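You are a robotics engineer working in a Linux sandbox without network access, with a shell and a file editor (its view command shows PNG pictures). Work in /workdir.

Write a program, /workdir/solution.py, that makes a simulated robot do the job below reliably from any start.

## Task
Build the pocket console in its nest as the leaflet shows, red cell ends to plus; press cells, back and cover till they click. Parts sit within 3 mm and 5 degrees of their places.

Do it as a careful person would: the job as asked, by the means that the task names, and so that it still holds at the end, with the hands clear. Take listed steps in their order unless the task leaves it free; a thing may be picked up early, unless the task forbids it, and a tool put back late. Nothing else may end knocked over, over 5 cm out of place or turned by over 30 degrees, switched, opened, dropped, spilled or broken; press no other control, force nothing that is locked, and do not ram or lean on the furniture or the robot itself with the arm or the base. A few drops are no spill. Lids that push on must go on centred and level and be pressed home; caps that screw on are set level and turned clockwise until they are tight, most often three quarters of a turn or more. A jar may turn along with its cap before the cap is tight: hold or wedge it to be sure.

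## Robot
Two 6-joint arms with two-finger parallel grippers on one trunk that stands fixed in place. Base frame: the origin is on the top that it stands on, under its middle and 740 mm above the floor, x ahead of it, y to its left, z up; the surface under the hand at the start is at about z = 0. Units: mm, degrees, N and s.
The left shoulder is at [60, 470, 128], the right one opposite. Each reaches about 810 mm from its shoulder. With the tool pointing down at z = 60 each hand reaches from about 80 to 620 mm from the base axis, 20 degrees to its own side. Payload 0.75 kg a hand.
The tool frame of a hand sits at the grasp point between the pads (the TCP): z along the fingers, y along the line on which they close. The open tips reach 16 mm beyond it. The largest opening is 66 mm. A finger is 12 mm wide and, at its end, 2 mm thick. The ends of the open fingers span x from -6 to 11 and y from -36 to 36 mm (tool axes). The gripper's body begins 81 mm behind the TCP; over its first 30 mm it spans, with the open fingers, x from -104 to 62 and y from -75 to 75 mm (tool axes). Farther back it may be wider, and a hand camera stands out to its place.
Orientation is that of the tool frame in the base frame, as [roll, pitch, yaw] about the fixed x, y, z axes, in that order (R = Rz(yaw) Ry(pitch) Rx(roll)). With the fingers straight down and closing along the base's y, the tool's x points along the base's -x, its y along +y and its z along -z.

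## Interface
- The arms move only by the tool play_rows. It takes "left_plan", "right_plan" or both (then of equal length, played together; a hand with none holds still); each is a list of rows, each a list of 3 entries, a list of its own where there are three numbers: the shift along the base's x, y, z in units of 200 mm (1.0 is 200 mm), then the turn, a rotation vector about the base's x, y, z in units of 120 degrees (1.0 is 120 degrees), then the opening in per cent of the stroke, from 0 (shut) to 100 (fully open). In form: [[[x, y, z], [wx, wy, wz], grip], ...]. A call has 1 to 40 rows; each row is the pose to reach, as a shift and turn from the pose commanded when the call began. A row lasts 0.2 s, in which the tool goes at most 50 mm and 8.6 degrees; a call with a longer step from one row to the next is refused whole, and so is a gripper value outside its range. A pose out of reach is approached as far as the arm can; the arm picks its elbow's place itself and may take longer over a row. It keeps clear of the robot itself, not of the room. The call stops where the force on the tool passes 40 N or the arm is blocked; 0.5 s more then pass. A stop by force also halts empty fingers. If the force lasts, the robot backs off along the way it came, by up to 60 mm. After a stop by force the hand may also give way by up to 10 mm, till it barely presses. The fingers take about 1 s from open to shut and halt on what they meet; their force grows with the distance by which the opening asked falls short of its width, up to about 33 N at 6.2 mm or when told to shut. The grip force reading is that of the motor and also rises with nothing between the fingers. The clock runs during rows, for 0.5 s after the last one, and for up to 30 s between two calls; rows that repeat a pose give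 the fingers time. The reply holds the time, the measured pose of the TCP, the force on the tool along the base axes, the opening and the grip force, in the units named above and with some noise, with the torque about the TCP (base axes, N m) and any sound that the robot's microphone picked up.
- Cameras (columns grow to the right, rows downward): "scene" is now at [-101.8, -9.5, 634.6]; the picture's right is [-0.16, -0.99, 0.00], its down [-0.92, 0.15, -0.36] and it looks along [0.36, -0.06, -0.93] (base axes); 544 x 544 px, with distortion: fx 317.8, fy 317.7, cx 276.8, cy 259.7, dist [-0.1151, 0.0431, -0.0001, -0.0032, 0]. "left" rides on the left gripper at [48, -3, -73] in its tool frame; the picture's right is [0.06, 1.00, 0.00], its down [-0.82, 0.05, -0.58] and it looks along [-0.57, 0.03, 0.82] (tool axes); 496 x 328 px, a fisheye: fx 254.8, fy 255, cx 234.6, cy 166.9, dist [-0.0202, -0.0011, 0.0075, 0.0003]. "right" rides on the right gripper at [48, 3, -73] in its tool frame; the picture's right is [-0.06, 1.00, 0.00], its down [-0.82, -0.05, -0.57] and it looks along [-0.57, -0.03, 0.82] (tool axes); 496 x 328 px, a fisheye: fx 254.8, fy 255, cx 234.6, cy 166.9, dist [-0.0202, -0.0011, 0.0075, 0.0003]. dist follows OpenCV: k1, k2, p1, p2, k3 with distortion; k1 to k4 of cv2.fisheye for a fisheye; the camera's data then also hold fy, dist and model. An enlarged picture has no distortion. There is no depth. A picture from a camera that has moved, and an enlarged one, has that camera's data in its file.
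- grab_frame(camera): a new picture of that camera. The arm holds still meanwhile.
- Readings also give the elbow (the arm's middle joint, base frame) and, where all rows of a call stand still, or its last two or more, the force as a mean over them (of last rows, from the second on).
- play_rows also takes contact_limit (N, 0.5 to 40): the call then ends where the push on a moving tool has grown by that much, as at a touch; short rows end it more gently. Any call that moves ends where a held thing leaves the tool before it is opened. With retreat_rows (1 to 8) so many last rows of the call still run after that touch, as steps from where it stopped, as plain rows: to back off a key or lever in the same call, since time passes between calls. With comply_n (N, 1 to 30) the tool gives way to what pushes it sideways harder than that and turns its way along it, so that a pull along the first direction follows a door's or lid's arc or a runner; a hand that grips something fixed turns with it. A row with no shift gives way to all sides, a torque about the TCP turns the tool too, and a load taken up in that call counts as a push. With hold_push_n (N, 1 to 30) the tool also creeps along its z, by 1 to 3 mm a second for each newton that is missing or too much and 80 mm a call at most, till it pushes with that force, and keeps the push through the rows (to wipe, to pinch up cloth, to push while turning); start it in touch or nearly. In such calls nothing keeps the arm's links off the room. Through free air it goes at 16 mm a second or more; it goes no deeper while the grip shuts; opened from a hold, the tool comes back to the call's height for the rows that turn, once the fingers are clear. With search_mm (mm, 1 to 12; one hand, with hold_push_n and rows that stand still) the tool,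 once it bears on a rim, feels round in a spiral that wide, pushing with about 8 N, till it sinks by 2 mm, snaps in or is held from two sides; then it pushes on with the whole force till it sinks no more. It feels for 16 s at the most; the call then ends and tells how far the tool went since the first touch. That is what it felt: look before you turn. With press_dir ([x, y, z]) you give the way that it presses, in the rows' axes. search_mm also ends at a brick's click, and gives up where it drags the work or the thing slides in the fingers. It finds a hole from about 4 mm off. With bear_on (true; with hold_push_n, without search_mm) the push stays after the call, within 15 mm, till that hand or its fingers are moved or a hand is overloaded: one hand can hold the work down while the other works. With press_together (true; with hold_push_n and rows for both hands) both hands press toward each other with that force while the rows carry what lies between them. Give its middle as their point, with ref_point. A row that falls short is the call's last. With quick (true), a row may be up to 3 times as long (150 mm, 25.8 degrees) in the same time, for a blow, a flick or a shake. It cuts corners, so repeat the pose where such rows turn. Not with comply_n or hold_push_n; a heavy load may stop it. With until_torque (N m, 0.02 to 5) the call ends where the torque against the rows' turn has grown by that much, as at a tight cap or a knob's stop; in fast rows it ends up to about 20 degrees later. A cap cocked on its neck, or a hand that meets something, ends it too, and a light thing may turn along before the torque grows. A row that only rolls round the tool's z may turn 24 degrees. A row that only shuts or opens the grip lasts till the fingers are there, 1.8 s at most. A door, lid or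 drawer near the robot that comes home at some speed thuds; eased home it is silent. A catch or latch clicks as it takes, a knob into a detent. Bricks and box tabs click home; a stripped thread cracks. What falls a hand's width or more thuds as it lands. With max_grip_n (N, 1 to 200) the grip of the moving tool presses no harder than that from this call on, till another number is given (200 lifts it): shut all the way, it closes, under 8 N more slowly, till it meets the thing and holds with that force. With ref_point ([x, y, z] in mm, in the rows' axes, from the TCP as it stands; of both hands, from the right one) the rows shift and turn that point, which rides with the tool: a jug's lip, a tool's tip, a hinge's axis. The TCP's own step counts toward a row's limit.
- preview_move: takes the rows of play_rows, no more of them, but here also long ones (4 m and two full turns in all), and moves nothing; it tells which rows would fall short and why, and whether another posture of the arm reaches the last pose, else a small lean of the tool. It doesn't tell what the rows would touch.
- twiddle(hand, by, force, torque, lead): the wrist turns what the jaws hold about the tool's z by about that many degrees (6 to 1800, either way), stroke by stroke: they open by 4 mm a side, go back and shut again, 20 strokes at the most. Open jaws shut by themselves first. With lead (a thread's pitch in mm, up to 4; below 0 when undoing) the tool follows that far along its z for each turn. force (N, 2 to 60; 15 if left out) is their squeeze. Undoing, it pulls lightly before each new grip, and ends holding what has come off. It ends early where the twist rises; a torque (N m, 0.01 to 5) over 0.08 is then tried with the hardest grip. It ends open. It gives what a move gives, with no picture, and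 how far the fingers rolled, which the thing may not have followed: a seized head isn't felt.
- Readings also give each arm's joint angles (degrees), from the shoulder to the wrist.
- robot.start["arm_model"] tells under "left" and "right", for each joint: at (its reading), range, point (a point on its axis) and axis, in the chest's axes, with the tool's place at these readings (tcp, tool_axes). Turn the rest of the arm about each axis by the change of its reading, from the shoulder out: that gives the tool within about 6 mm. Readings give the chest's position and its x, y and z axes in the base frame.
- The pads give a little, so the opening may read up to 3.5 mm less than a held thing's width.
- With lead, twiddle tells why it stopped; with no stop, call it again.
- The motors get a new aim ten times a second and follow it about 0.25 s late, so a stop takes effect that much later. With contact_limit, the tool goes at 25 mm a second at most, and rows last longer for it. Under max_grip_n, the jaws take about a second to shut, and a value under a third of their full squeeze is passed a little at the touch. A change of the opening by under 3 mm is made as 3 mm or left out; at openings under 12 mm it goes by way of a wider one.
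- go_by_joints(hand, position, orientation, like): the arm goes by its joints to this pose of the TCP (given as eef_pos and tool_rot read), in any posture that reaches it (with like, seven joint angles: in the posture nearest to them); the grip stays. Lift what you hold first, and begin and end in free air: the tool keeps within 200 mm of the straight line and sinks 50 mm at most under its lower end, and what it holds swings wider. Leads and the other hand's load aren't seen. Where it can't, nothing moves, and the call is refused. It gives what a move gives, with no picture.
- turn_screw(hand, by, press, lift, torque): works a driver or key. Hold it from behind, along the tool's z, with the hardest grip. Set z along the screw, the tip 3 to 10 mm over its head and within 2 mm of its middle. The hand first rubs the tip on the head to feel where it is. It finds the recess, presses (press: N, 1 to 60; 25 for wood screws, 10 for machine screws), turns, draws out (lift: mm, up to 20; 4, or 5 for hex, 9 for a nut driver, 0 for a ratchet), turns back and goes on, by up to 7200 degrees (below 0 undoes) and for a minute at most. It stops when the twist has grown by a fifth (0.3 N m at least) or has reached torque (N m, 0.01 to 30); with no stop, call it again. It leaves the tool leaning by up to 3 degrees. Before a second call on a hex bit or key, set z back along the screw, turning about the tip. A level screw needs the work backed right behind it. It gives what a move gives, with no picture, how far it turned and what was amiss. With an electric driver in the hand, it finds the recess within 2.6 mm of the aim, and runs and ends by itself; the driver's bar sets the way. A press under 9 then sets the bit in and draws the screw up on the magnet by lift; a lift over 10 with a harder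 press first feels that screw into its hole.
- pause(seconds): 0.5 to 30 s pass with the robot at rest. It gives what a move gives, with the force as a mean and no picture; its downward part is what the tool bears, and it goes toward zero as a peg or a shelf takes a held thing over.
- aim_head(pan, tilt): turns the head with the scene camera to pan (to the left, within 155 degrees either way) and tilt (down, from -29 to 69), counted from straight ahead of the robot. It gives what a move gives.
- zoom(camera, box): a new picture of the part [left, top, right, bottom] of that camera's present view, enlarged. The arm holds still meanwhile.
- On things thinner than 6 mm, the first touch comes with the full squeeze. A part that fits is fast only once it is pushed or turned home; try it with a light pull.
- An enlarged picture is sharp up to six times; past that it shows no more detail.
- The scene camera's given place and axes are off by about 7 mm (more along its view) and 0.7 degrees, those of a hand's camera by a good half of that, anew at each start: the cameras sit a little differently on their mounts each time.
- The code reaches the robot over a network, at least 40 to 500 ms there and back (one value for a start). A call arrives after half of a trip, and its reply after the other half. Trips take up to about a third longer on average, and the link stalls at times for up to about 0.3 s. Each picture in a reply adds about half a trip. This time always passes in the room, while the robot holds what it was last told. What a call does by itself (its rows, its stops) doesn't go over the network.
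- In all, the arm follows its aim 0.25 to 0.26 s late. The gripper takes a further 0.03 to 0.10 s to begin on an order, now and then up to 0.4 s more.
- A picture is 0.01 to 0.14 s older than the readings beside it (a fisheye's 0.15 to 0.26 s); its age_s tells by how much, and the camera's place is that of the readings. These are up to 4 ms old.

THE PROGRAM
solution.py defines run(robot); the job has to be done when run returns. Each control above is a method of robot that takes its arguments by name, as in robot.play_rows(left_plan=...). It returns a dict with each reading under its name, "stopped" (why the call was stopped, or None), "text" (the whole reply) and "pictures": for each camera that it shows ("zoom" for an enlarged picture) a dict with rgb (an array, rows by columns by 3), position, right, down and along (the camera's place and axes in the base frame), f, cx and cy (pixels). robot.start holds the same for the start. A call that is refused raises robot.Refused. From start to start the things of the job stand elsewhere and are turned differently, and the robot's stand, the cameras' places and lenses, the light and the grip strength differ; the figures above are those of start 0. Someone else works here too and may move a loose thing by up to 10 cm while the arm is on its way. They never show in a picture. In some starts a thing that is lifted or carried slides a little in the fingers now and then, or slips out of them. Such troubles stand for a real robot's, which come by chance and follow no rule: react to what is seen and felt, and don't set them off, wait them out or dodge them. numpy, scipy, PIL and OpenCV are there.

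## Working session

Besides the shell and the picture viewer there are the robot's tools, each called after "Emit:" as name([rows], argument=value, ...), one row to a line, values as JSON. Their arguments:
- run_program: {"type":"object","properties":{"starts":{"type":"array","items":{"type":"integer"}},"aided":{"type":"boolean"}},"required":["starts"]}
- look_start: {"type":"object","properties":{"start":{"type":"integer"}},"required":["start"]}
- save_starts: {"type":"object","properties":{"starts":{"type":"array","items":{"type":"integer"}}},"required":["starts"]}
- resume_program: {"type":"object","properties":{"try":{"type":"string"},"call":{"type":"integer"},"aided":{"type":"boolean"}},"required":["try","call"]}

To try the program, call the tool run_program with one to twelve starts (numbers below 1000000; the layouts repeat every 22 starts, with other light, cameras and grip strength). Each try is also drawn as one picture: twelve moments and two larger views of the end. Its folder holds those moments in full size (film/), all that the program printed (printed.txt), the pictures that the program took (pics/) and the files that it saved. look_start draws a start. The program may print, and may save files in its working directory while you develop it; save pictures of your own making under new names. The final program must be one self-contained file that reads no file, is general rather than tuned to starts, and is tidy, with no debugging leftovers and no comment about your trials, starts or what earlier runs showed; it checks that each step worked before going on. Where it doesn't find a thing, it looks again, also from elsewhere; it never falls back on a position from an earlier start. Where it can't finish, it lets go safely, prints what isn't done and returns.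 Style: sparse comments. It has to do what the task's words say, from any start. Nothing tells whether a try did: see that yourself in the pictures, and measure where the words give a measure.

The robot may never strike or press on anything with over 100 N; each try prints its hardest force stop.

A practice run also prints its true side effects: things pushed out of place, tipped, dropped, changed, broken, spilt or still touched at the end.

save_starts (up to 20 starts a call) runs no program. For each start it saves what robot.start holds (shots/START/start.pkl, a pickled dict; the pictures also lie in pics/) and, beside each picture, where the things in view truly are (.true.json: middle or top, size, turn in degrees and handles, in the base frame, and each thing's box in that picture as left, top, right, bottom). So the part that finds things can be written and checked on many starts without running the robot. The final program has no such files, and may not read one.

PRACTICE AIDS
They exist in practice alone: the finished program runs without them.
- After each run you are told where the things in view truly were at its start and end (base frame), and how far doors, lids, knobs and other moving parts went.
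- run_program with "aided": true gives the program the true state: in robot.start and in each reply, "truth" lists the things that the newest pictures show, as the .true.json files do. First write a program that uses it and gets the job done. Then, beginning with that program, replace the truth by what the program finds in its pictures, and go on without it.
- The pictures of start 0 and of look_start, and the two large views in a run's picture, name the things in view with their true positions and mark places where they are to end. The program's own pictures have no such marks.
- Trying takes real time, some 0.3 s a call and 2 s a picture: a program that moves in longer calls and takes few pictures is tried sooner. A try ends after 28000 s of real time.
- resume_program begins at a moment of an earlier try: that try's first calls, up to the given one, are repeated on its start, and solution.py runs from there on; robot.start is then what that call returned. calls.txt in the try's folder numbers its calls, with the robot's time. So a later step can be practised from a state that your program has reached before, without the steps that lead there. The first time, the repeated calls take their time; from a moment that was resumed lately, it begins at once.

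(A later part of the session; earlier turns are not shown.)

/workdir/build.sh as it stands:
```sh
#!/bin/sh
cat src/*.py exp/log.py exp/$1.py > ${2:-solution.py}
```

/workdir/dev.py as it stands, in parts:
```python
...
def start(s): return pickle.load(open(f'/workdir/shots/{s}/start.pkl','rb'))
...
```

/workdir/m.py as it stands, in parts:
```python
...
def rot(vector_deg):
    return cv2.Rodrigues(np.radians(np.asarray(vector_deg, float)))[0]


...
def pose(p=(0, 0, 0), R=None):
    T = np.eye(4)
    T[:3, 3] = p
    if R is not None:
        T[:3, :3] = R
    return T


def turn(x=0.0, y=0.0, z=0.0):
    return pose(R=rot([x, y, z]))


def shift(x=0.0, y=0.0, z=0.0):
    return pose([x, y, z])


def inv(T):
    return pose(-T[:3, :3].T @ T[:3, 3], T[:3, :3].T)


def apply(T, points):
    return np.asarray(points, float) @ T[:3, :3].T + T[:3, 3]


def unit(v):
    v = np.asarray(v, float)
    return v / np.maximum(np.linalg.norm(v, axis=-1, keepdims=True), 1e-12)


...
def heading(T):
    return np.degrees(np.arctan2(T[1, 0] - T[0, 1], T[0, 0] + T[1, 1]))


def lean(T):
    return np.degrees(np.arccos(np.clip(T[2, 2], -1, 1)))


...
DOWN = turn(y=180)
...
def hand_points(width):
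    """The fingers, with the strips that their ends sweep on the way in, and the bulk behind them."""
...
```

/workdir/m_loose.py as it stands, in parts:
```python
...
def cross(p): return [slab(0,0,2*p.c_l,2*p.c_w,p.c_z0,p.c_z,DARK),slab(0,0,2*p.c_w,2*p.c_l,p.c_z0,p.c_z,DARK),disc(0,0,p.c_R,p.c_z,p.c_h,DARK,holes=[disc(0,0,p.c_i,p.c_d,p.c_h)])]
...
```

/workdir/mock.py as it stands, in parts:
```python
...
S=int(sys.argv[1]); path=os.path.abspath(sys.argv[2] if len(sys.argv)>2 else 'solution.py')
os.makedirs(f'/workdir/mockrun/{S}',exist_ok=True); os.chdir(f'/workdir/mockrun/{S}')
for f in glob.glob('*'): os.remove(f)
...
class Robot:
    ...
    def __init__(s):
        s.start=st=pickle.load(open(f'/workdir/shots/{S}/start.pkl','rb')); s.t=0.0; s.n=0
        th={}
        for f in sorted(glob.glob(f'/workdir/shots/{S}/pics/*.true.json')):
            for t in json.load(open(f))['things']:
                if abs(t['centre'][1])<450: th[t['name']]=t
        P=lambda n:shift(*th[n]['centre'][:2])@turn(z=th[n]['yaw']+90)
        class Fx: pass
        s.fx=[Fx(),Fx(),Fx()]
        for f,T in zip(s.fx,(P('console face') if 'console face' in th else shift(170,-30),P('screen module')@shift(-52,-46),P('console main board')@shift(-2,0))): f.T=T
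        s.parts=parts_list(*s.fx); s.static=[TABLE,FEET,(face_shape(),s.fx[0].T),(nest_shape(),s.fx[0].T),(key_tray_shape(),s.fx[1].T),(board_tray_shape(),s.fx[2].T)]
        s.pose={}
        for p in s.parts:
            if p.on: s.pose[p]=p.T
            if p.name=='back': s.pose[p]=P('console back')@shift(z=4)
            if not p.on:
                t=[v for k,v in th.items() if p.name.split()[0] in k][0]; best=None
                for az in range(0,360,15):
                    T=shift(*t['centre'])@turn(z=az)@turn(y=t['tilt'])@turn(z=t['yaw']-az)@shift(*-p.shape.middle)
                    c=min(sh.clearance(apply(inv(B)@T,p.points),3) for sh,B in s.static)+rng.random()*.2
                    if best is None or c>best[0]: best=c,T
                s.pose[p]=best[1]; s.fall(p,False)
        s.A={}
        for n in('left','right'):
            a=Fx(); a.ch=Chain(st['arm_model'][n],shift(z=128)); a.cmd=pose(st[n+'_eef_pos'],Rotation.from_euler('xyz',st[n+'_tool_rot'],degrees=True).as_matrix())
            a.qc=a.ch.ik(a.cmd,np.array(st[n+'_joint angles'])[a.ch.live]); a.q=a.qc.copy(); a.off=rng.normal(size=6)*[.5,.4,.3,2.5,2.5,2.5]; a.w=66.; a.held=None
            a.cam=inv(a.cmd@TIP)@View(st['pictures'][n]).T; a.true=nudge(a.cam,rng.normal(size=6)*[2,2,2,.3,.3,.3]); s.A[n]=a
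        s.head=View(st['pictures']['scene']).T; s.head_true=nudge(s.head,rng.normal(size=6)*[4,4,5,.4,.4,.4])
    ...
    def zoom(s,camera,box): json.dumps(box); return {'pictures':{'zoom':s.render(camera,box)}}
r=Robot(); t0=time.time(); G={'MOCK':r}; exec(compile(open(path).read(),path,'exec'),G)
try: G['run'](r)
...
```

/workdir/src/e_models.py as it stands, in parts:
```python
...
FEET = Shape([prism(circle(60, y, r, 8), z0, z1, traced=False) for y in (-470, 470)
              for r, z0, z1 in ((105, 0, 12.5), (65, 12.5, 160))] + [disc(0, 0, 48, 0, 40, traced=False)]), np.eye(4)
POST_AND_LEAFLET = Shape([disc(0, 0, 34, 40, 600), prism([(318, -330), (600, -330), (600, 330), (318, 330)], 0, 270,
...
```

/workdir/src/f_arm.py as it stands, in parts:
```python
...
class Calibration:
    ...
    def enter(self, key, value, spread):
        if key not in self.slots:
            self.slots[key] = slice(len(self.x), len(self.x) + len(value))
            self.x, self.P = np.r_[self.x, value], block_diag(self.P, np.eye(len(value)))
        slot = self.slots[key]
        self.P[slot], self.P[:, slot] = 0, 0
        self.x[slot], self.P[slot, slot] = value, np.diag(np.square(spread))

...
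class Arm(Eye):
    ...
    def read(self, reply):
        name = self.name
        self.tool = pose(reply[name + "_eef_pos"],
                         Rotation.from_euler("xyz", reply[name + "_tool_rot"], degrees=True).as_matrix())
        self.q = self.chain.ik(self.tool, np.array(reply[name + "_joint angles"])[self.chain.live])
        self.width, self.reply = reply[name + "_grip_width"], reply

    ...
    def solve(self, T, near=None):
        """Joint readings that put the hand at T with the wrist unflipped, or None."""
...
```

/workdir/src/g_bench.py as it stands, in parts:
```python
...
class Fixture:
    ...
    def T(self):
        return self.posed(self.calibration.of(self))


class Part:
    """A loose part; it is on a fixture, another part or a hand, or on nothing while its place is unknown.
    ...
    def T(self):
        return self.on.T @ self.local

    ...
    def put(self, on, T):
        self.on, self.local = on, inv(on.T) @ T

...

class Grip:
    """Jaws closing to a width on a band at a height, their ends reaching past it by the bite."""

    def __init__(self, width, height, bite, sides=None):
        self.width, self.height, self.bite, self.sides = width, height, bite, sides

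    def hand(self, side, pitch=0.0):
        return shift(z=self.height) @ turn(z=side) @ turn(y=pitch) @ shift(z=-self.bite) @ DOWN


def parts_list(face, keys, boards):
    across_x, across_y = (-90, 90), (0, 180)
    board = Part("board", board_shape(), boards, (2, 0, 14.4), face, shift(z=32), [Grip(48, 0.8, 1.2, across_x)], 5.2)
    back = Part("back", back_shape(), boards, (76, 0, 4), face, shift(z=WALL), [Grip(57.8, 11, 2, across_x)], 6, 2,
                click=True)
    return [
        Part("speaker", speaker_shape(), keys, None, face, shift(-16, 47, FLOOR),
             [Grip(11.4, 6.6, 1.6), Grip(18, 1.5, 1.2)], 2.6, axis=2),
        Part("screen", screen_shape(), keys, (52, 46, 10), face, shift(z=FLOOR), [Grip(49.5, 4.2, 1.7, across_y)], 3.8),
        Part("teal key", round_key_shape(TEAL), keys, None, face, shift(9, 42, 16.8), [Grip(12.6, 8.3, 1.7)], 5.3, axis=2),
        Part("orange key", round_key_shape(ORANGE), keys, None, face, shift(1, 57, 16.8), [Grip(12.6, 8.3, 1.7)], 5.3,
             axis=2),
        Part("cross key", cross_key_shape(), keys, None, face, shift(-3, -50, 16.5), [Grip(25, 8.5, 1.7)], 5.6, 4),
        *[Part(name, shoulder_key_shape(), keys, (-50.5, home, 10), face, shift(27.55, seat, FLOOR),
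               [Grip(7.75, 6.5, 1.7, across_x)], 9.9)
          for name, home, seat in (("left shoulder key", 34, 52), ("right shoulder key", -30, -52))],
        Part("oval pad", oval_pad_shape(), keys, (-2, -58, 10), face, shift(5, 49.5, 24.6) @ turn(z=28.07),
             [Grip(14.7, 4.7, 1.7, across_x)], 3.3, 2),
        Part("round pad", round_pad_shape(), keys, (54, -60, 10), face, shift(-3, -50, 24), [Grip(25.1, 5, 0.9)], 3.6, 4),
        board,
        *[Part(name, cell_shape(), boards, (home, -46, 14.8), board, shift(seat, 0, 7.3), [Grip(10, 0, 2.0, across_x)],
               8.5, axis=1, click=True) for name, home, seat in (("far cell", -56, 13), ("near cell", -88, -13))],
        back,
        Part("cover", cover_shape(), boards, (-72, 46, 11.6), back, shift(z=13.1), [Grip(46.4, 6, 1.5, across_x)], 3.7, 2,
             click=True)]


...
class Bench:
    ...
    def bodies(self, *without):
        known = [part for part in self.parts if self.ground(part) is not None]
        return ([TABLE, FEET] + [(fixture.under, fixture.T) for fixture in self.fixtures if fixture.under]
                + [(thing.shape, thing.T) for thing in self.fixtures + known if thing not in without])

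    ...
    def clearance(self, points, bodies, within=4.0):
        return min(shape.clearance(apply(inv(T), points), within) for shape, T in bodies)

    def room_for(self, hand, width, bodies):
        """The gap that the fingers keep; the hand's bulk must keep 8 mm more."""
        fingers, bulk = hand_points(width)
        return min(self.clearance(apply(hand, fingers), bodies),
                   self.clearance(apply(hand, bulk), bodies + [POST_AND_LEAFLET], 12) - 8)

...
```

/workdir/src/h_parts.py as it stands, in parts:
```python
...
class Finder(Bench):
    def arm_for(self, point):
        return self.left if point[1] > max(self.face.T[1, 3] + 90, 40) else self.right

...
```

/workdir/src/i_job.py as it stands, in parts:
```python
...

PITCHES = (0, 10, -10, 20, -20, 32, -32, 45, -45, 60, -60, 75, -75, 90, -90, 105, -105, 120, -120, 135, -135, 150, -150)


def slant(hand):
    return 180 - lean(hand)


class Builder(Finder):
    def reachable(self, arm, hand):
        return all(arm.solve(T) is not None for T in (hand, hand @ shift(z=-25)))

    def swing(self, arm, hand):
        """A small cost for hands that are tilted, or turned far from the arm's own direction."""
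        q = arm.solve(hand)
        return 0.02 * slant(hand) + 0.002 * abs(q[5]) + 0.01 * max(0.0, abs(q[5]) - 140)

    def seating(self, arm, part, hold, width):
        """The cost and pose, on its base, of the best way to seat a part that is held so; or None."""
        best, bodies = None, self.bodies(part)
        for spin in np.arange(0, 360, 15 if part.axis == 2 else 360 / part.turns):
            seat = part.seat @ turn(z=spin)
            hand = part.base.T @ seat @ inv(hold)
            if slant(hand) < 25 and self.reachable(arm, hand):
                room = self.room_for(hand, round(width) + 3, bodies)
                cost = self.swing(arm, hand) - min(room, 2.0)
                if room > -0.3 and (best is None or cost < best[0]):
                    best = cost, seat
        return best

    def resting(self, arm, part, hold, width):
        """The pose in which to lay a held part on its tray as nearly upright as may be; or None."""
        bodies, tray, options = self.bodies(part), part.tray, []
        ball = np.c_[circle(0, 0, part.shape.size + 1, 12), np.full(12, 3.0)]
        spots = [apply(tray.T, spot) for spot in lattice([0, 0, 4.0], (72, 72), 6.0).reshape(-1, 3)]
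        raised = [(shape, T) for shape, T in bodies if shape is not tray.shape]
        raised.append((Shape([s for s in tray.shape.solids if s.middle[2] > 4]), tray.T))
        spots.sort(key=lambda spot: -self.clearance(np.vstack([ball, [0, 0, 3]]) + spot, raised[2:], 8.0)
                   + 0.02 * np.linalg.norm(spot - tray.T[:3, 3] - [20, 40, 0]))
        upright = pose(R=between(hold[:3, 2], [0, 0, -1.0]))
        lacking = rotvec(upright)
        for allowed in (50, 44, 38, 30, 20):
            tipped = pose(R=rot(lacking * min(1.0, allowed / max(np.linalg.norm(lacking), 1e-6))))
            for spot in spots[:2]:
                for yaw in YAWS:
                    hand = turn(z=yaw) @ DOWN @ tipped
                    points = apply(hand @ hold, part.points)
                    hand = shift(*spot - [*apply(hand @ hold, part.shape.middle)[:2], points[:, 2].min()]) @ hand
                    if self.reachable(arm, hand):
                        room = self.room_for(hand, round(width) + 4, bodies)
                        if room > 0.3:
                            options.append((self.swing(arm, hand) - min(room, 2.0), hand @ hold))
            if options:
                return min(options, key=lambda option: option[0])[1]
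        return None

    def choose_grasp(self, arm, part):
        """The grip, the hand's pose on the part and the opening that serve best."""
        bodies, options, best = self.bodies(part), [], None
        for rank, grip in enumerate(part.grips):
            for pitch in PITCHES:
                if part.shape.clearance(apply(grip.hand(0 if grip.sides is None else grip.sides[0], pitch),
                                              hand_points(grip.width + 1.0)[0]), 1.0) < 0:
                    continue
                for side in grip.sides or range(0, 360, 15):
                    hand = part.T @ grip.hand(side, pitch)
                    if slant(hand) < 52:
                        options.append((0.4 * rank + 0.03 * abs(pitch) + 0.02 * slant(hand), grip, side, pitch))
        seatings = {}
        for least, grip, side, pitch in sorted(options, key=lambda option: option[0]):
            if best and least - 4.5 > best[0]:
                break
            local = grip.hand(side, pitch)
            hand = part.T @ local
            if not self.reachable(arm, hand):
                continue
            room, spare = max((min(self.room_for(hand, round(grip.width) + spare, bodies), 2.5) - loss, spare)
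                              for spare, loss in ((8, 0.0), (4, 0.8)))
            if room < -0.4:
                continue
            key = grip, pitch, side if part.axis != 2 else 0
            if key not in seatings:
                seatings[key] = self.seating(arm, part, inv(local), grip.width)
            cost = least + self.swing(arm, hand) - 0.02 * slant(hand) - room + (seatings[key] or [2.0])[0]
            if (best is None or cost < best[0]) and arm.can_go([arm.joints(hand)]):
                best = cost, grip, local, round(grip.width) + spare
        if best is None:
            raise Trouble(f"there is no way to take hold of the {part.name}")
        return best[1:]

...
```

```bash
cd /workdir && mkdir -p snap && cp -r src snap/src_0150 && sed -i 's/(65, 12.5, 160))/(65, 12.5, 80))/' src/e_models.py && cat > t11.py <<'E'
"""planning test on the mock's layouts: python t11.py starts..."""
import sys,re
starts=sys.argv[1:]; m=open('mock.py').read(); m=m[:m.index('r=Robot(); t0')].replace('[a-g]_*','*')
for S_ in starts:
    sys.argv=['x',S_]; G={}; exec(m,G); globals().update({k:v for k,v in G.items() if not k.startswith('__')}); os.chdir('/workdir')
    np.set_printoptions(precision=1,suppress=True)
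    r=Robot(); r.grab_frame=lambda camera:{'pictures':{camera:r.start['pictures'][camera]}}; b=Builder(r)
    for f,g in zip((b.face,b.keys,b.boards),r.fx): b.calibration.enter(f,[*g.T[:3,3],heading(g.T)],[1]*4); b.fixtures.append(f)
    for p,o in zip(b.parts,r.parts): p.put(p.tray,r.pose[o])
    for p in b.parts:
        if p.name not in('speaker','teal key','orange key','cross key') and S_!=starts[0]: p.put(p.base,p.base.T@p.seat); continue
        out=f'{S_} {p.name} {p.middle} tilt {lean(p.T):.0f}:'
        for k in range(4):
            a=b.arm_for(p.middle); t0=time.time()
            try: grip,local,op=b.choose_grasp(a,p)
            except Trouble as e: out+=' NO GRASP'; break
            H=p.T@local; out+=f' [w{grip.width}/{grip.height} psi{slant(local):.0f} sl{slant(H):.0f} op+{op-grip.width:.0f} room{b.room_for(H,op,b.bodies(p)):.1f}'
            s=b.seating(a,p,inv(local),grip.width)
            if s: H=p.base.T@s[1]@local; out+=f' seat room{b.room_for(H,round(grip.width)+3,b.bodies(p)):.1f} q6 {a.solve(H)[5]:.0f} {time.time()-t0:.1f}s]'; break
            R=b.resting(a,p,inv(local),grip.width)
            if R is None: out+=' NO REST'; break
            out+=f' rest {R[:2,3]} tilt{lean(R):.0f} {time.time()-t0:.1f}s]'; t=lean(R); m_=apply(R,p.shape.middle)
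            new={'speaker':0 if t<60 else 124,'cross key':0 if t<35 else 90}.get(p.name,0 if t<28 else 71 if t<85 else 90)
            ax=unit(np.cross([0,0,1],R[:3,2]+1e-6)); R=shift(*m_)@pose(R=rot(ax*(new-t)))@shift(*-m_)@R; R[2,3]+=4-apply(R,p.points)[:,2].min(); p.put(p.tray,R)
        print(out); p.put(p.base,p.base.T@p.seat)
E
python t11.py 17 0 9 15 16 1 2 3
```

```text
17 speaker [  65.  -349.    12.6] tilt 24: [w11.4/6.6 psi10 sl14 op+8 room2.1 seat room1.7 q6 58 2.7s]
17 screen [ 192.  -219.    13.7] tilt 0: [w49.5/4.2 psi0 sl0 op+8 room4.0 seat room2.5 q6 76 0.1s]
17 teal key [ 112. -186.   10.] tilt 71: [w12.6/8.3 psi75 sl15 op+8 room1.9 rest [ 164.  -267.8] tilt31 1.3s] [w12.6/8.3 psi45 sl26 op+8 room3.3 rest [ 164. -265.] tilt0 1.2s] [w12.6/8.3 psi0 sl0 op+8 room4.0 seat room1.4 q6 -14 1.6s]
17 orange key [ 188. -159.    6.] tilt 71: [w12.6/8.3 psi90 sl26 op+8 room0.2 rest [ 164. -269.] tilt46 1.2s] [w12.6/8.3 psi45 sl26 op+8 room3.2 rest [ 164. -265.] tilt0 1.2s] [w12.6/8.3 psi0 sl0 op+8 room4.0 seat room-0.2 q6 2 2.8s]
17 cross key [  69.  -187.     9.5] tilt 0: [w25/8.5 psi0 sl0 op+8 room0.9 seat room1.3 q6 -0 4.6s]
17 left shoulder key [  89.5 -231.    14.7] tilt 0: [w7.75/6.5 psi0 sl0 op+8 room4.0 seat room1.3 q6 -16 0.1s]
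17 right shoulder key [  89.5 -295.    14.7] tilt 0: [w7.75/6.5 psi0 sl0 op+8 room4.0 seat room1.3 q6 -20 0.1s]
17 oval pad [ 138.  -323.    13.2] tilt 0: [w14.7/4.7 psi0 sl0 op+8 room4.0 seat room1.8 q6 -41 0.1s]
17 round pad [ 194.  -325.    13.2] tilt 0: [w25.1/5 psi0 sl0 op+8 room4.0 seat room1.4 q6 30 2.7s]
17 board [134.  199.   19.8] tilt 0: [w48/0.8 psi0 sl0 op+8 room4.0 seat room0.2 q6 -12 0.3s]
17 far cell [ 68.8 163.5  14.8] tilt 0: [w10/0 psi0 sl0 op+8 room4.0 seat room3.0 q6 -14 0.1s]
17 near cell [ 37.3 169.   14.8] tilt 0: [w10/0 psi0 sl0 op+8 room4.0 seat room3.0 q6 -11 0.0s]
17 back [207.  186.   12.3] tilt 0: [w57.8/11 psi0 sl0 op+8 room3.0 seat room4.0 q6 -12 0.1s]
17 cover [ 69.1 257.2  15.1] tilt 0: [w46.4/6 psi0 sl0 op+8 room4.0 seat room1.0 q6 -12 0.3s]
0 speaker [  95. -337.    8.] tilt 0: [w11.4/6.6 psi0 sl0 op+8 room4.0 seat room2.1 q6 64 0.7s]
0 teal key [  86.  -182.     9.5] tilt 0: [w12.6/8.3 psi0 sl0 op+8 room2.2 seat room1.4 q6 -14 1.5s]
0 orange key [  59.  -238.     9.8] tilt 6: [w12.6/8.3 psi0 sl6 op+8 room2.1 seat room-0.2 q6 2 3.0s]
0 cross key [ 139.  -371.     7.8] tilt 15: [w25/8.5 psi10 sl5 op+8 room3.0 seat room0.2 q6 37 2.4s]
9 speaker [ 132.  -366.    10.6] tilt 49: [w18/1.5 psi45 sl5 op+8 room1.4 rest [ 164.  -263.3] tilt25 2.8s] [w11.4/6.6 psi0 sl0 op+8 room4.0 seat room2.1 q6 64 0.6s]
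9 teal key [ 123.  -224.     9.5] tilt 0: [w12.6/8.3 psi0 sl0 op+8 room4.0 seat room1.4 q6 -14 1.5s]
9 orange key [  52.  -204.    15.4] tilt 0: [w12.6/8.3 psi0 sl0 op+8 room4.0 seat room-0.2 q6 2 2.7s]
9 cross key [ 194.  -279.    15.5] tilt 0: [w25/8.5 psi0 sl0 op+8 room4.0 seat room1.3 q6 -0 2.8s]
15 speaker [  31. -193.    4.] tilt 180: [w18/1.5 psi150 sl30 op+8 room3.0 rest [ 106.5 -197. ] tilt100 1.2s] [w18/1.5 psi90 sl34 op+8 room2.5 rest [ 108.4 -202.2] tilt52 1.5s] [w11.4/6.6 psi0 sl0 op+8 room4.0 seat room2.1 q6 64 0.7s]
15 teal key [ 133.  -179.     9.8] tilt 6: [w12.6/8.3 psi0 sl6 op+8 room2.1 seat room1.4 q6 -14 2.4s]
15 orange key [ 161.  -278.     9.5] tilt 0: [w12.6/8.3 psi0 sl0 op+8 room3.0 seat room-0.2 q6 2 2.9s]
15 cross key [ 194.  -279.    15.5] tilt 0: [w25/8.5 psi0 sl0 op+8 room4.0 seat room1.3 q6 -0 2.8s]
16 speaker [ 178.  -164.     9.4] tilt 52: [w18/1.5 psi45 sl23 op+8 room0.9 rest [ 110.  -200.7] tilt25 2.3s] [w11.4/6.6 psi0 sl0 op+8 room4.0 seat room2.1 q6 64 0.7s]
16 teal key [  69. -349.   10.] tilt 71: [w12.6/8.3 psi75 sl16 op+8 room1.7 rest [ 108.3 -208.1] tilt37 1.5s] [w12.6/8.3 psi45 sl26 op+8 room2.3 rest [ 109.7 -210.4] tilt7 1.4s] [w12.6/8.3 psi0 sl0 op+8 room4.0 seat room1.4 q6 -14 1.6s]
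16 orange key [ 154. -277.   10.] tilt 71: [w12.6/8.3 psi45 sl26 op+8 room3.0 rest [ 164. -259.] tilt0 1.2s] [w12.6/8.3 psi0 sl0 op+8 room4.0 seat room-0.2 q6 2 2.8s]
16 cross key [ 194.  -279.    15.5] tilt 0: [w25/8.5 psi0 sl0 op+8 room4.0 seat room1.3 q6 -0 2.9s]
1 speaker [  62. -183.   11.] tilt 22: [w11.4/6.6 psi0 sl22 op+8 room3.2 seat room2.1 q6 64 1.2s]
1 teal key [  43. -210.    6.] tilt 74: NO GRASP
1 orange key [ 136.  -161.     5.5] tilt 0: [w12.6/8.3 psi0 sl0 op+8 room2.3 seat room-0.2 q6 2 3.2s]
1 cross key [  91.  -335.     9.5] tilt 0: [w25/8.5 psi0 sl0 op+8 room4.0 seat room1.3 q6 -15 3.0s]
2 speaker [  44.  -255.    10.6] tilt 52: [w18/1.5 psi75 sl26 op+8 room2.3 rest [ 161.6 -271. ] tilt37 2.9s] [w11.4/6.6 psi0 sl0 op+8 room4.0 seat room2.1 q6 64 0.8s]
2 teal key [ 103.  -349.     9.5] tilt 0: [w12.6/8.3 psi0 sl0 op+8 room1.7 seat room1.4 q6 -14 3.3s]
2 orange key [  59.  -189.     9.8] tilt 6: [w12.6/8.3 psi0 sl6 op+8 room2.1 seat room-0.2 q6 2 3.9s]
2 cross key [ 139. -193.   13.] tilt 22: [w25/8.5 psi0 sl22 op+8 room4.0 seat room1.3 q6 -0 4.1s]
3 speaker [ 110.  -347.     9.6] tilt 0: [w11.4/6.6 psi0 sl0 op+8 room2.8 seat room2.1 q6 64 2.3s]
3 teal key [ 190. -160.    6.] tilt 71: NO GRASP
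3 orange key [  84.  -186.    10.2] tilt 90: [w12.6/8.3 psi75 sl16 op+8 room2.4 rest [ 164.9 -260.8] tilt37 1.7s] [w12.6/8.3 psi45 sl26 op+8 room3.3 rest [ 167.2 -262.1] tilt7 1.8s] [w12.6/8.3 psi0 sl0 op+8 room4.0 seat room-0.2 q6 2 3.5s]
3 cross key [ 199.  -276.    15.5] tilt 0: [w25/8.5 psi0 sl0 op+8 room4.0 seat room1.3 q6 -0 3.6s]
```

```bash
cd /workdir && python - <<'E'
s=open('src/g_bench.py').read()
a=s.index('class Grip:'); b=s.index('def parts_list')
s=s[:a]+'''class Grip:
    """Jaws closing to a width on a band at a height, their ends reaching past it by the bite; or from end to end."""

    def __init__(self, width, height, bite, sides=range(0, 360, 15), endwise=False):
        self.width, self.height, self.bite, self.sides, self.endwise = width, height, bite, sides, endwise

    def hand(self, side, pitch=0.0):
        tip = turn(x=np.sign(pitch) * 90) if self.endwise else turn(y=pitch)
        return shift(z=self.height) @ turn(z=side) @ tip @ shift(z=-self.bite) @ DOWN

    def pitches(self):
        sizes = np.array([90] if self.endwise else [0, 10, 20, 32, 45, 60, 75, 90, 105, 120, 135, 150])
        return [pitch for pitch in np.unique([sizes, -sizes])]


'''+s[b:]
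s=s.replace('''    board = Part("board"''','''    round_grips = [Grip(12.6, 9.4, 1.4), Grip(12.6, 8.1, 1.7), Grip(12.6, 6.6, 1.2), Grip(11, 5.5, 1.5, endwise=True)]
    board = Part("board"''')
s=s.replace('''shift(9, 42, 16.8), [Grip(12.6, 8.3, 1.7)], 5.3, axis=2),''','''shift(9, 42, 16.8), round_grips, 5.3, axis=2),''')
s=s.replace('''shift(1, 57, 16.8), [Grip(12.6, 8.3, 1.7)], 5.3,
             axis=2),''','''shift(1, 57, 16.8), round_grips, 5.3, axis=2),''')
s=s.replace('''shift(-3, -50, 16.5), [Grip(25, 8.5, 1.7)], 5.6, 4),''','''shift(-3, -50, 16.5),
             [Grip(25, 9.3, 1.6), Grip(25, 8, 1.8), Grip(11, 5.5, 1.5, endwise=True)], 5.6, 4),''')
s=s.replace("[Grip(11.4, 6.6, 1.6), Grip(18, 1.5, 1.2)]","[Grip(11.4, 6.6, 1.6), Grip(18, 1.5, 1.2), Grip(8.1, 4, 1.5, endwise=True)]")
open('src/g_bench.py','w').write(s)
s=open('src/i_job.py').read()
s=s.replace('''PITCHES = (0, 10, -10, 20, -20, 32, -32, 45, -45, 60, -60, 75, -75, 90, -90, 105, -105, 120, -120, 135, -135, 150, -150)


''','')
s=s.replace('''def slant(hand):
    return 180 - lean(hand)
''','''def slant(hand):
    return 180 - lean(hand)


def cramp(room):
    """A cost that rises as the fingers' room shrinks."""
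    return 4.0 / (min(room, 3.0) + 1.2) - 0.95
''')
s=s.replace("cost = self.swing(arm, hand) - min(room, 2.0)","cost = self.swing(arm, hand) + cramp(max(room, -1))")
s=s.replace("options.append((self.swing(arm, hand) - min(room, 2.0), hand @ hold))","options.append((self.swing(arm, hand) + cramp(room), hand @ hold))")
s=s.replace("for allowed in (50, 44, 38, 30, 20):","for allowed in (50, 44, 38, 30, 20, 10, 0):")
a=s.index("        for rank, grip in enumerate(part.grips):"); b=s.index("            if (best is None or cost < best[0]) and arm.can_go")
s=s[:a]+'''        for rank, grip in enumerate(part.grips):
            for pitch in grip.pitches():
                fingers = apply(grip.hand(grip.sides[0], pitch), hand_points(grip.width + 1.0)[0])
                if part.shape.clearance(fingers, 1.0) < 0:
                    continue
                detours = (abs(pitch) > 22) + 0.6 * (abs(pitch) > 62) + grip.endwise
                for side in grip.sides:
                    hand = part.T @ grip.hand(side, pitch)
                    if slant(hand) < 52:
                        options.append((0.3 * rank + 0.03 * abs(pitch) + 0.02 * slant(hand) + 4 * detours, grip, side, pitch))
        seatings = {}
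        for least, grip, side, pitch in sorted(options, key=lambda option: option[0]):
            if best and least + 0.4 > best[0]:
                break
            local = grip.hand(side, pitch)
            hand = part.T @ local
            if not self.reachable(arm, hand):
                continue
            room, spare = max((self.room_for(hand, round(grip.width) + spare, bodies) * spare / 8, spare) for spare in (8, 4))
            if room < -0.3:
                continue
            key = grip, pitch, side if part.axis != 2 else 0
            if key not in seatings:
                seatings[key] = (self.seating(arm, part, inv(local), grip.width) or [4.0 * (abs(pitch) < 22)])[0]
            cost = least + self.swing(arm, hand) - 0.02 * slant(hand) + cramp(room) + seatings[key]
'''+s[b:]
open('src/i_job.py','w').write(s)
E
python t11.py 17 1 3 15 | grep -v "pad\|shoulder\|cell"; ./build.sh e10 m.py; time python mock.py 17 m.py; cat mockrun/17/say.txt | cut -c1-150 | sed -n '28,110p'
```

```text
17 speaker [  65.  -349.    12.6] tilt 24: [w11.4/6.6 psi10 sl14 op+8 room2.1 seat room1.7 q6 58 3.6s]
17 screen [ 192.  -219.    13.7] tilt 0: [w49.5/4.2 psi0 sl0 op+8 room4.0 seat room2.5 q6 76 0.1s]
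17 teal key [ 112. -186.   10.] tilt 71: [w12.6/9.4 psi60 sl17 op+8 room1.9 rest [ 164.  -266.5] tilt16 1.5s] [w12.6/9.4 psi0 sl0 op+8 room4.0 seat room2.3 q6 -14 0.8s]
17 orange key [ 188. -159.    6.] tilt 71: [w12.6/6.6 psi60 sl20 op+4 room0.8 rest [ 161.9 -265. ] tilt22 2.8s] [w12.6/9.4 psi0 sl0 op+8 room4.0 seat room0.4 q6 2 7.7s]
17 cross key [  69.  -187.     9.5] tilt 0: [w25/9.3 psi0 sl0 op+8 room1.8 seat room2.2 q6 -15 1.5s]
17 board [134.  199.   19.8] tilt 0: [w48/0.8 psi0 sl0 op+8 room4.0 seat room0.2 q6 -12 0.5s]
17 back [207.  186.   12.3] tilt 0: [w57.8/11 psi0 sl0 op+8 room3.0 seat room4.0 q6 -12 0.1s]
17 cover [ 69.1 257.2  15.1] tilt 0: [w46.4/6 psi0 sl0 op+8 room4.0 seat room1.0 q6 -12 0.3s]
1 speaker [  62. -183.   11.] tilt 22: [w11.4/6.6 psi0 sl22 op+8 room3.2 seat room2.6 q6 79 0.7s]
1 teal key [  43. -210.    6.] tilt 74: [w12.6/6.6 psi90 sl17 op+8 room0.7 rest [ 159.7 -265. ] tilt52 3.9s] [w12.6/9.4 psi32 sl39 op+8 room3.1 rest [ 164. -259.] tilt0 0.9s] [w12.6/9.4 psi0 sl0 op+8 room4.0 seat room2.3 q6 -14 0.7s]
1 orange key [ 136.  -161.     5.5] tilt 0: [w12.6/9.4 psi0 sl0 op+8 room2.6 seat room0.4 q6 2 7.2s]
1 cross key [  91.  -335.     9.5] tilt 0: [w25/9.3 psi0 sl0 op+8 room4.0 seat room2.2 q6 -15 0.2s]
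3 speaker [ 110.  -347.     9.6] tilt 0: [w11.4/6.6 psi0 sl0 op+8 room2.8 seat room2.6 q6 79 1.7s]
3 teal key [ 190. -160.    6.] tilt 71: [w12.6/9.4 psi45 sl31 op+8 room0.2 rest [ 167.2 -262.1] tilt7 2.7s] [w12.6/9.4 psi0 sl0 op+8 room4.0 seat room2.3 q6 -14 0.8s]
3 orange key [  84.  -186.    10.2] tilt 90: [w12.6/9.4 psi60 sl30 op+8 room1.6 rest [ 166.  -261.5] tilt22 1.3s] [w12.6/9.4 psi0 sl0 op+8 room4.0 seat room0.4 q6 2 8.2s]
3 cross key [ 199.  -276.    15.5] tilt 0: [w25/9.3 psi0 sl0 op+8 room4.0 seat room2.2 q6 -15 0.6s]
15 speaker [  31. -193.    4.] tilt 180: [w18/1.5 psi135 sl45 op+8 room2.1 rest [ 108.  -201.5] tilt97 1.5s] [w18/1.5 psi105 sl19 op+8 room2.0 rest [ 108.1 -201.8] tilt67 1.4s] [w18/1.5 psi105 sl19 op+8 room2.0 rest [ 108.1 -201.8] tilt67 1.3s] [w18/1.5 psi105 sl19 op+8 room2.0 rest [ 108.1 -201.8] tilt67 1.4s]
15 teal key [ 133.  -179.     9.8] tilt 6: [w12.6/9.4 psi0 sl6 op+8 room3.4 seat room2.3 q6 -14 0.8s]
15 orange key [ 161.  -278.     9.5] tilt 0: [w12.6/9.4 psi0 sl0 op+8 room3.0 seat room0.4 q6 2 7.4s]
15 cross key [ 194.  -279.    15.5] tilt 0: [w25/9.3 psi0 sl0 op+8 room4.0 seat room2.2 q6 -15 0.6s]
  mock: t=116 overlap -4.7 at [  60. -352.   37.] None
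  mock: t=117 overlap -5.1 at [  59. -353.   37.] None
  mock: t=117 overlap -5.3 at [  60. -353.   37.] None
  mock: t=117 overlap -5.3 at [  60. -353.   37.] None
  mock: t=134 overlap -1.3 at [  66. -352.   16.] speaker
  mock: t=134 overlap -1.2 at [  65. -352.   16.] speaker
  mock: t=161 overlap -0.7 at [154.  17.  27.] speaker
  mock: t=162 overlap -1.0 at [154.  17.  27.] speaker
  mock: t=162 overlap -1.0 at [154.  17.  27.] speaker
  mock: t=162 overlap -0.8 at [154.  17.  26.] speaker
  mock: t=214 overlap -0.7 at [170. -30.  24.] screen
  mock: t=214 overlap -1.0 at [170. -30.  24.] screen
  mock: t=214 overlap -1.0 at [170. -30.  23.] screen
  mock: t=257 overlap -0.8 at [ 163. -264.   12.] teal key
  mock: t=258 overlap -1.1 at [ 162. -264.   12.] teal key
  mock: t=258 overlap -1.3 at [ 162. -264.   12.] teal key
  mock: t=258 overlap -1.4 at [ 162. -264.   12.] teal key
  mock: t=259 overlap -0.9 at [ 159. -269.    9.] None
  mock: t=259 overlap -0.8 at [ 159. -269.    9.] None
sim 638 real 105
speaker [ 0.3 -0.2 -0.2  0.   0.   0. ]; screen [-0.1 -0.5 -0.4 -0.   0.   0.1];  111+0  #41   choose_grasp right speaker [0] -> (grip11.4/6.6 <0.3 -0.1 5.0 l170> 19)
 118    #42    obs right key tray 0.83 187 [ 0.    0.11 -0.43  0.13 -0.06  0.  ]
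 118+0  #43   measure right speaker [0] -> Fit(0.80,620)
 118+7  #43   creep <62.6 -350.9 23.5 l166> [6] -> [-0.09  0.73 -0.82]
 124+8  #43   creep <64.6 -349.5 13.8 l166> [7] -> [-0.15  0.47 -0.24]
 133+2  #43   creep <64.8 -349.7 19.0 l166> [2] -> [ 0.28 -1.37  0.47]
 111+26 #43  pick right speaker [18] -> None
 137+0  #44  measure right speaker [0] -> Fit(0.83,539)
     in hand moved [-0.    0.04  0.13 -0.02 -0.22 -0.11] width 11.16
 142    #45    obs right face 0.89 256 [-0.01  0.17  0.06 -0.05  0.16 -0.05]
 142+0  #46   measure right speaker [0] -> Fit(0.73,540)
     in hand moved [ 0.13  0.01 -0.11  0.08  0.19  0.04] width 11.16
 142+7  #46   creep <156.2 16.4 34.8 l169> [6] -> [ 0.17  0.43 -0.52]
 148    #47    obs right face 0.9 249 [-0.02  0.11 -0.1  -0.07 -0.03  0.01]
 148+9  #47   creep <156.2 16.4 31.3 l169> [8] -> [0.09 0.06 0.1 ]
 157+4  #47   sink <156.2 16.4 27.2 l169> [4] -> 0.13
 163+4  #47    creep <157.4 16.4 33.4 l170> [4] -> [0.58 0.14 1.65]
 161+7  #47   let_go right face [6] -> None
 137+32 #47  seat right <-16.0 47.0 22.0 l0> [25] -> None
 169    #48    obs right face 0.89 294 [ 0.09  0.08 -0.02 -0.09  0.27 -0.04]
 169+0  #49   measure right speaker [0] -> Fit(0.77,626)
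 169+0  #49  sits right speaker [0] -> True
 111+58 #49 fit_in speaker [43] -> None
 169+0  #49   choose_grasp right screen [0] -> (grip49.5/4.2 <0.0 0.0 2.5 l180> 58)
 172    #50    obs right key tray 0.92 358 [ 0.01 -0.08 -0.07 -0.01 -0.03  0.01]
 172+0  #51   measure right screen [0] -> Fit(1.00,360)
 172+5  #51   creep <193.1 -219.6 22.5 l180> [5] -> [-0.08 -0.31 -0.41]
 179+5  #51   creep <193.1 -219.6 12.5 l180> [5] -> [ 0.25  0.41 -0.26]
 186+2  #51   creep <192.8 -219.9 17.6 l180> [2] -> [-0.74 -1.16  1.29]
 169+21 #51  pick right screen [16] -> None
 189+0  #52  measure right screen [0] -> Fit(0.99,384)
     in hand moved [ 0.04  0.02 -0.02  0.1  -0.01 -0.06] width 49.21
 193    #53    obs right face 0.9 243 [-0.06  0.    0.06  0.04 -0.04  0.03]
 193+0  #54   measure right screen [0] -> Fit(1.00,388)
     in hand moved [ 0.01 -0.02 -0.02  0.02 -0.02  0.05] width 49.21
 193+7  #54   creep <171.7 -30.6 33.5 l180> [6] -> [-0.01  0.35 -0.89]
 200    #55    obs right face 0.89 287 [-0.16  0.   -0.01  0.03  0.22 -0.01]
 200+7  #55   creep <171.7 -30.6 30.0 l180> [6] -> [-0.11 -0.09 -0.09]
 207+7  #55   sink <171.7 -30.6 24.7 l180> [6] -> -0.42
 215+5  #55    creep <171.6 -31.0 30.5 l180> [5] -> [0.07 0.58 1.84]
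 214+8  #55   let_go right face [7] -> None
 189+33 #55  seat right <0.0 0.0 22.0 l0> [27] -> None
 222    #56    obs right face 0.89 271 [ 0.03  0.05 -0.03  0.05  0.01  0.04]
 222+0  #57   measure right screen [0] -> Fit(1.00,341)
 222+0  #57  sits right screen [0] -> True
 169+53 #57 fit_in screen [43] -> None
 222+0  #57   choose_grasp right teal key [0] -> (grip12.6/9.4 <1.2 0.3 8.7 l120> 21)
 225    #58    obs right key tray 0.94 388 [-0.07  0.02 -0.05 -0.05 -0.06  0.01]
 225+0  #59   measure right teal key [0] -> Fit(0.87,145)
 225+5  #59   creep <118.6 -188.2 19.4 l163> [5] -> [-0.18  0.4  -1.39]
 232+8  #59   creep <116.6 -185.9 9.9 l163> [7] -> [-0.08 -0.26 -0.38]
 241+3  #59   creep <116.6 -185.8 15.1 l163> [3] -> [ 0.11 -0.09  1.92]
 222+24 #59  pick right teal key [19] -> None
 246+0  #60  measure right teal key [0] -> Fit(0.98,176)
     in hand moved [-0.03  0.01 -0.01 -0.04 -0.01  0.02] width 12.38
 246+0  #60   resting right teal key [0] -> <164.9 -267.0 5.0 l16>
 253    #61    obs right key tray 0.9 388 [-0.03  0.12 -0.07  0.   -0.01  0.07]
 253+3  #61   creep <164.9 -263.5 16.1 l136> [3] -> [1.4  0.28 0.79]
 256+1  #61   sink <164.9 -263.5 13.1 l136> [1] -> -0.88
 259+4  #61    creep <163.0 -269.7 16.6 l136> [4] -> [-0.3  -0.11 -0.01]
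 257+7  #61   let_go right key tray [6] -> None
 246+19 #61  set_down right [11] -> None
 273    #62    obs right key tray 0.9 304 [-0.16 -0.1   0.05  0.01 -0.13 -0.  ]
 277    #64    obs right key tray 0.92 386 [ 0.06 -0.04 -0.01 -0.   -0.01 -0.05]
 286    #66    obs right key tray 0.88 396 [-0.01 -0.03  0.02  0.01 -0.02  0.01]
 265+21 #67   study teal key [ 163.71 -266.05    9.38] [4] -> False
 295    #69    obs right key tray 0.89 307 [-0.03 -0.06  0.03  0.04 -0.04 -0.01]
 299    #71    obs right key tray 0.93 386 [-0.01  0.02  0.01  0.   -0.02 -0.  ]
 308    #73    obs right key tray 0.9 398 [-0.04  0.01 -0.    0.02 -0.02  0.  ]
 292+15 #74   study teal key [ 164.91 -267.76    9.96] [3] -> False
 315    #75    obs right key tray 0.9 299 [-0.07  0.05  0.04 -0.05 -0.11  0.01]
 319    #77    obs right key tray 0.93 388 [ 0.01  0.01  0.   -0.01  0.02  0.02]
 327    #79    obs right key tray 0.87 399 [-0.01 -0.03  0.02  0.03 -0.03  0.  ]
 308+20 #80   study teal key [ 160.11 -262.96    9.96] [3] -> False
 334+14 #88   study teal key [160.42 259.65   9.92] [3] -> False
 348+18 #94   study teal key [147.22 262.05   9.92] [3] -> False
 376    #96    obs right key tray 0.88 309 [-0.13  0.02  0.05 -0.01 -0.1  -0.04]
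 380    #98    obs right key tray 0.93 383 [ 0.03 -0.03  0.02 -0.01 -0.01 -0.05]
 389    #100   obs right key tray 0.89 405 [-0.01 -0.01  0.01  0.02 -0.03  0.03]
 374+15 #101  study teal key [ 163.9  -266.36    9.97] [3] -> False
 400    #103   obs right key tray 0.88 312 [-0.09 -0.    0.02  0.01 -0.05  0.  ]
 404    #105   obs right key tray 0.92 381 [ 0.04  0.    0.01 -0.01 -0.02  0.01]
 412    #107   obs right key tray 0.9 396 [ 0.01 -0.    0.   -0.   -0.   -0.  ]
real	1m46.005s
user	2m29.894s
sys	0m1.592s
```

```bash
cd /workdir && ls && wc -l src/*.py
```

```text
_all.py
an1.py
an2.py
an3.py
ba.py
board.pkl
build.sh
dev.py
dev2.py
exp
face.pkl
face3.pkl
fing.pkl
keys.pkl
kin.pkl
kin1.py
kin2.py
kin3.py
kp.pkl
loose.pkl
m.py
m_board.py
m_board2.py
m_face.py
m_face2.py
m_face3.py
m_fing.py
m_fing2.py
m_fing3.py
m_keys.py
m_keys2.py
m_keys3.py
m_loose.py
mock.py
mockrun
mont.py
pics
runs
shots
snap
solution.py
src
start0
t1.py
t10.py
t11.py
t2.py
t3.py
t4.py
t5.py
t6.py
t7.py
t8.py
t9.py
v
   79 src/a_geom.py
   40 src/b_kin.py
   46 src/c_cam.py
  304 src/d_shape.py
   74 src/d_tint.py
  172 src/e_models.py
   61 src/e_pose.py
  321 src/f_arm.py
  241 src/g_bench.py
   95 src/h_parts.py
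  204 src/i_job.py
 1637 total
```

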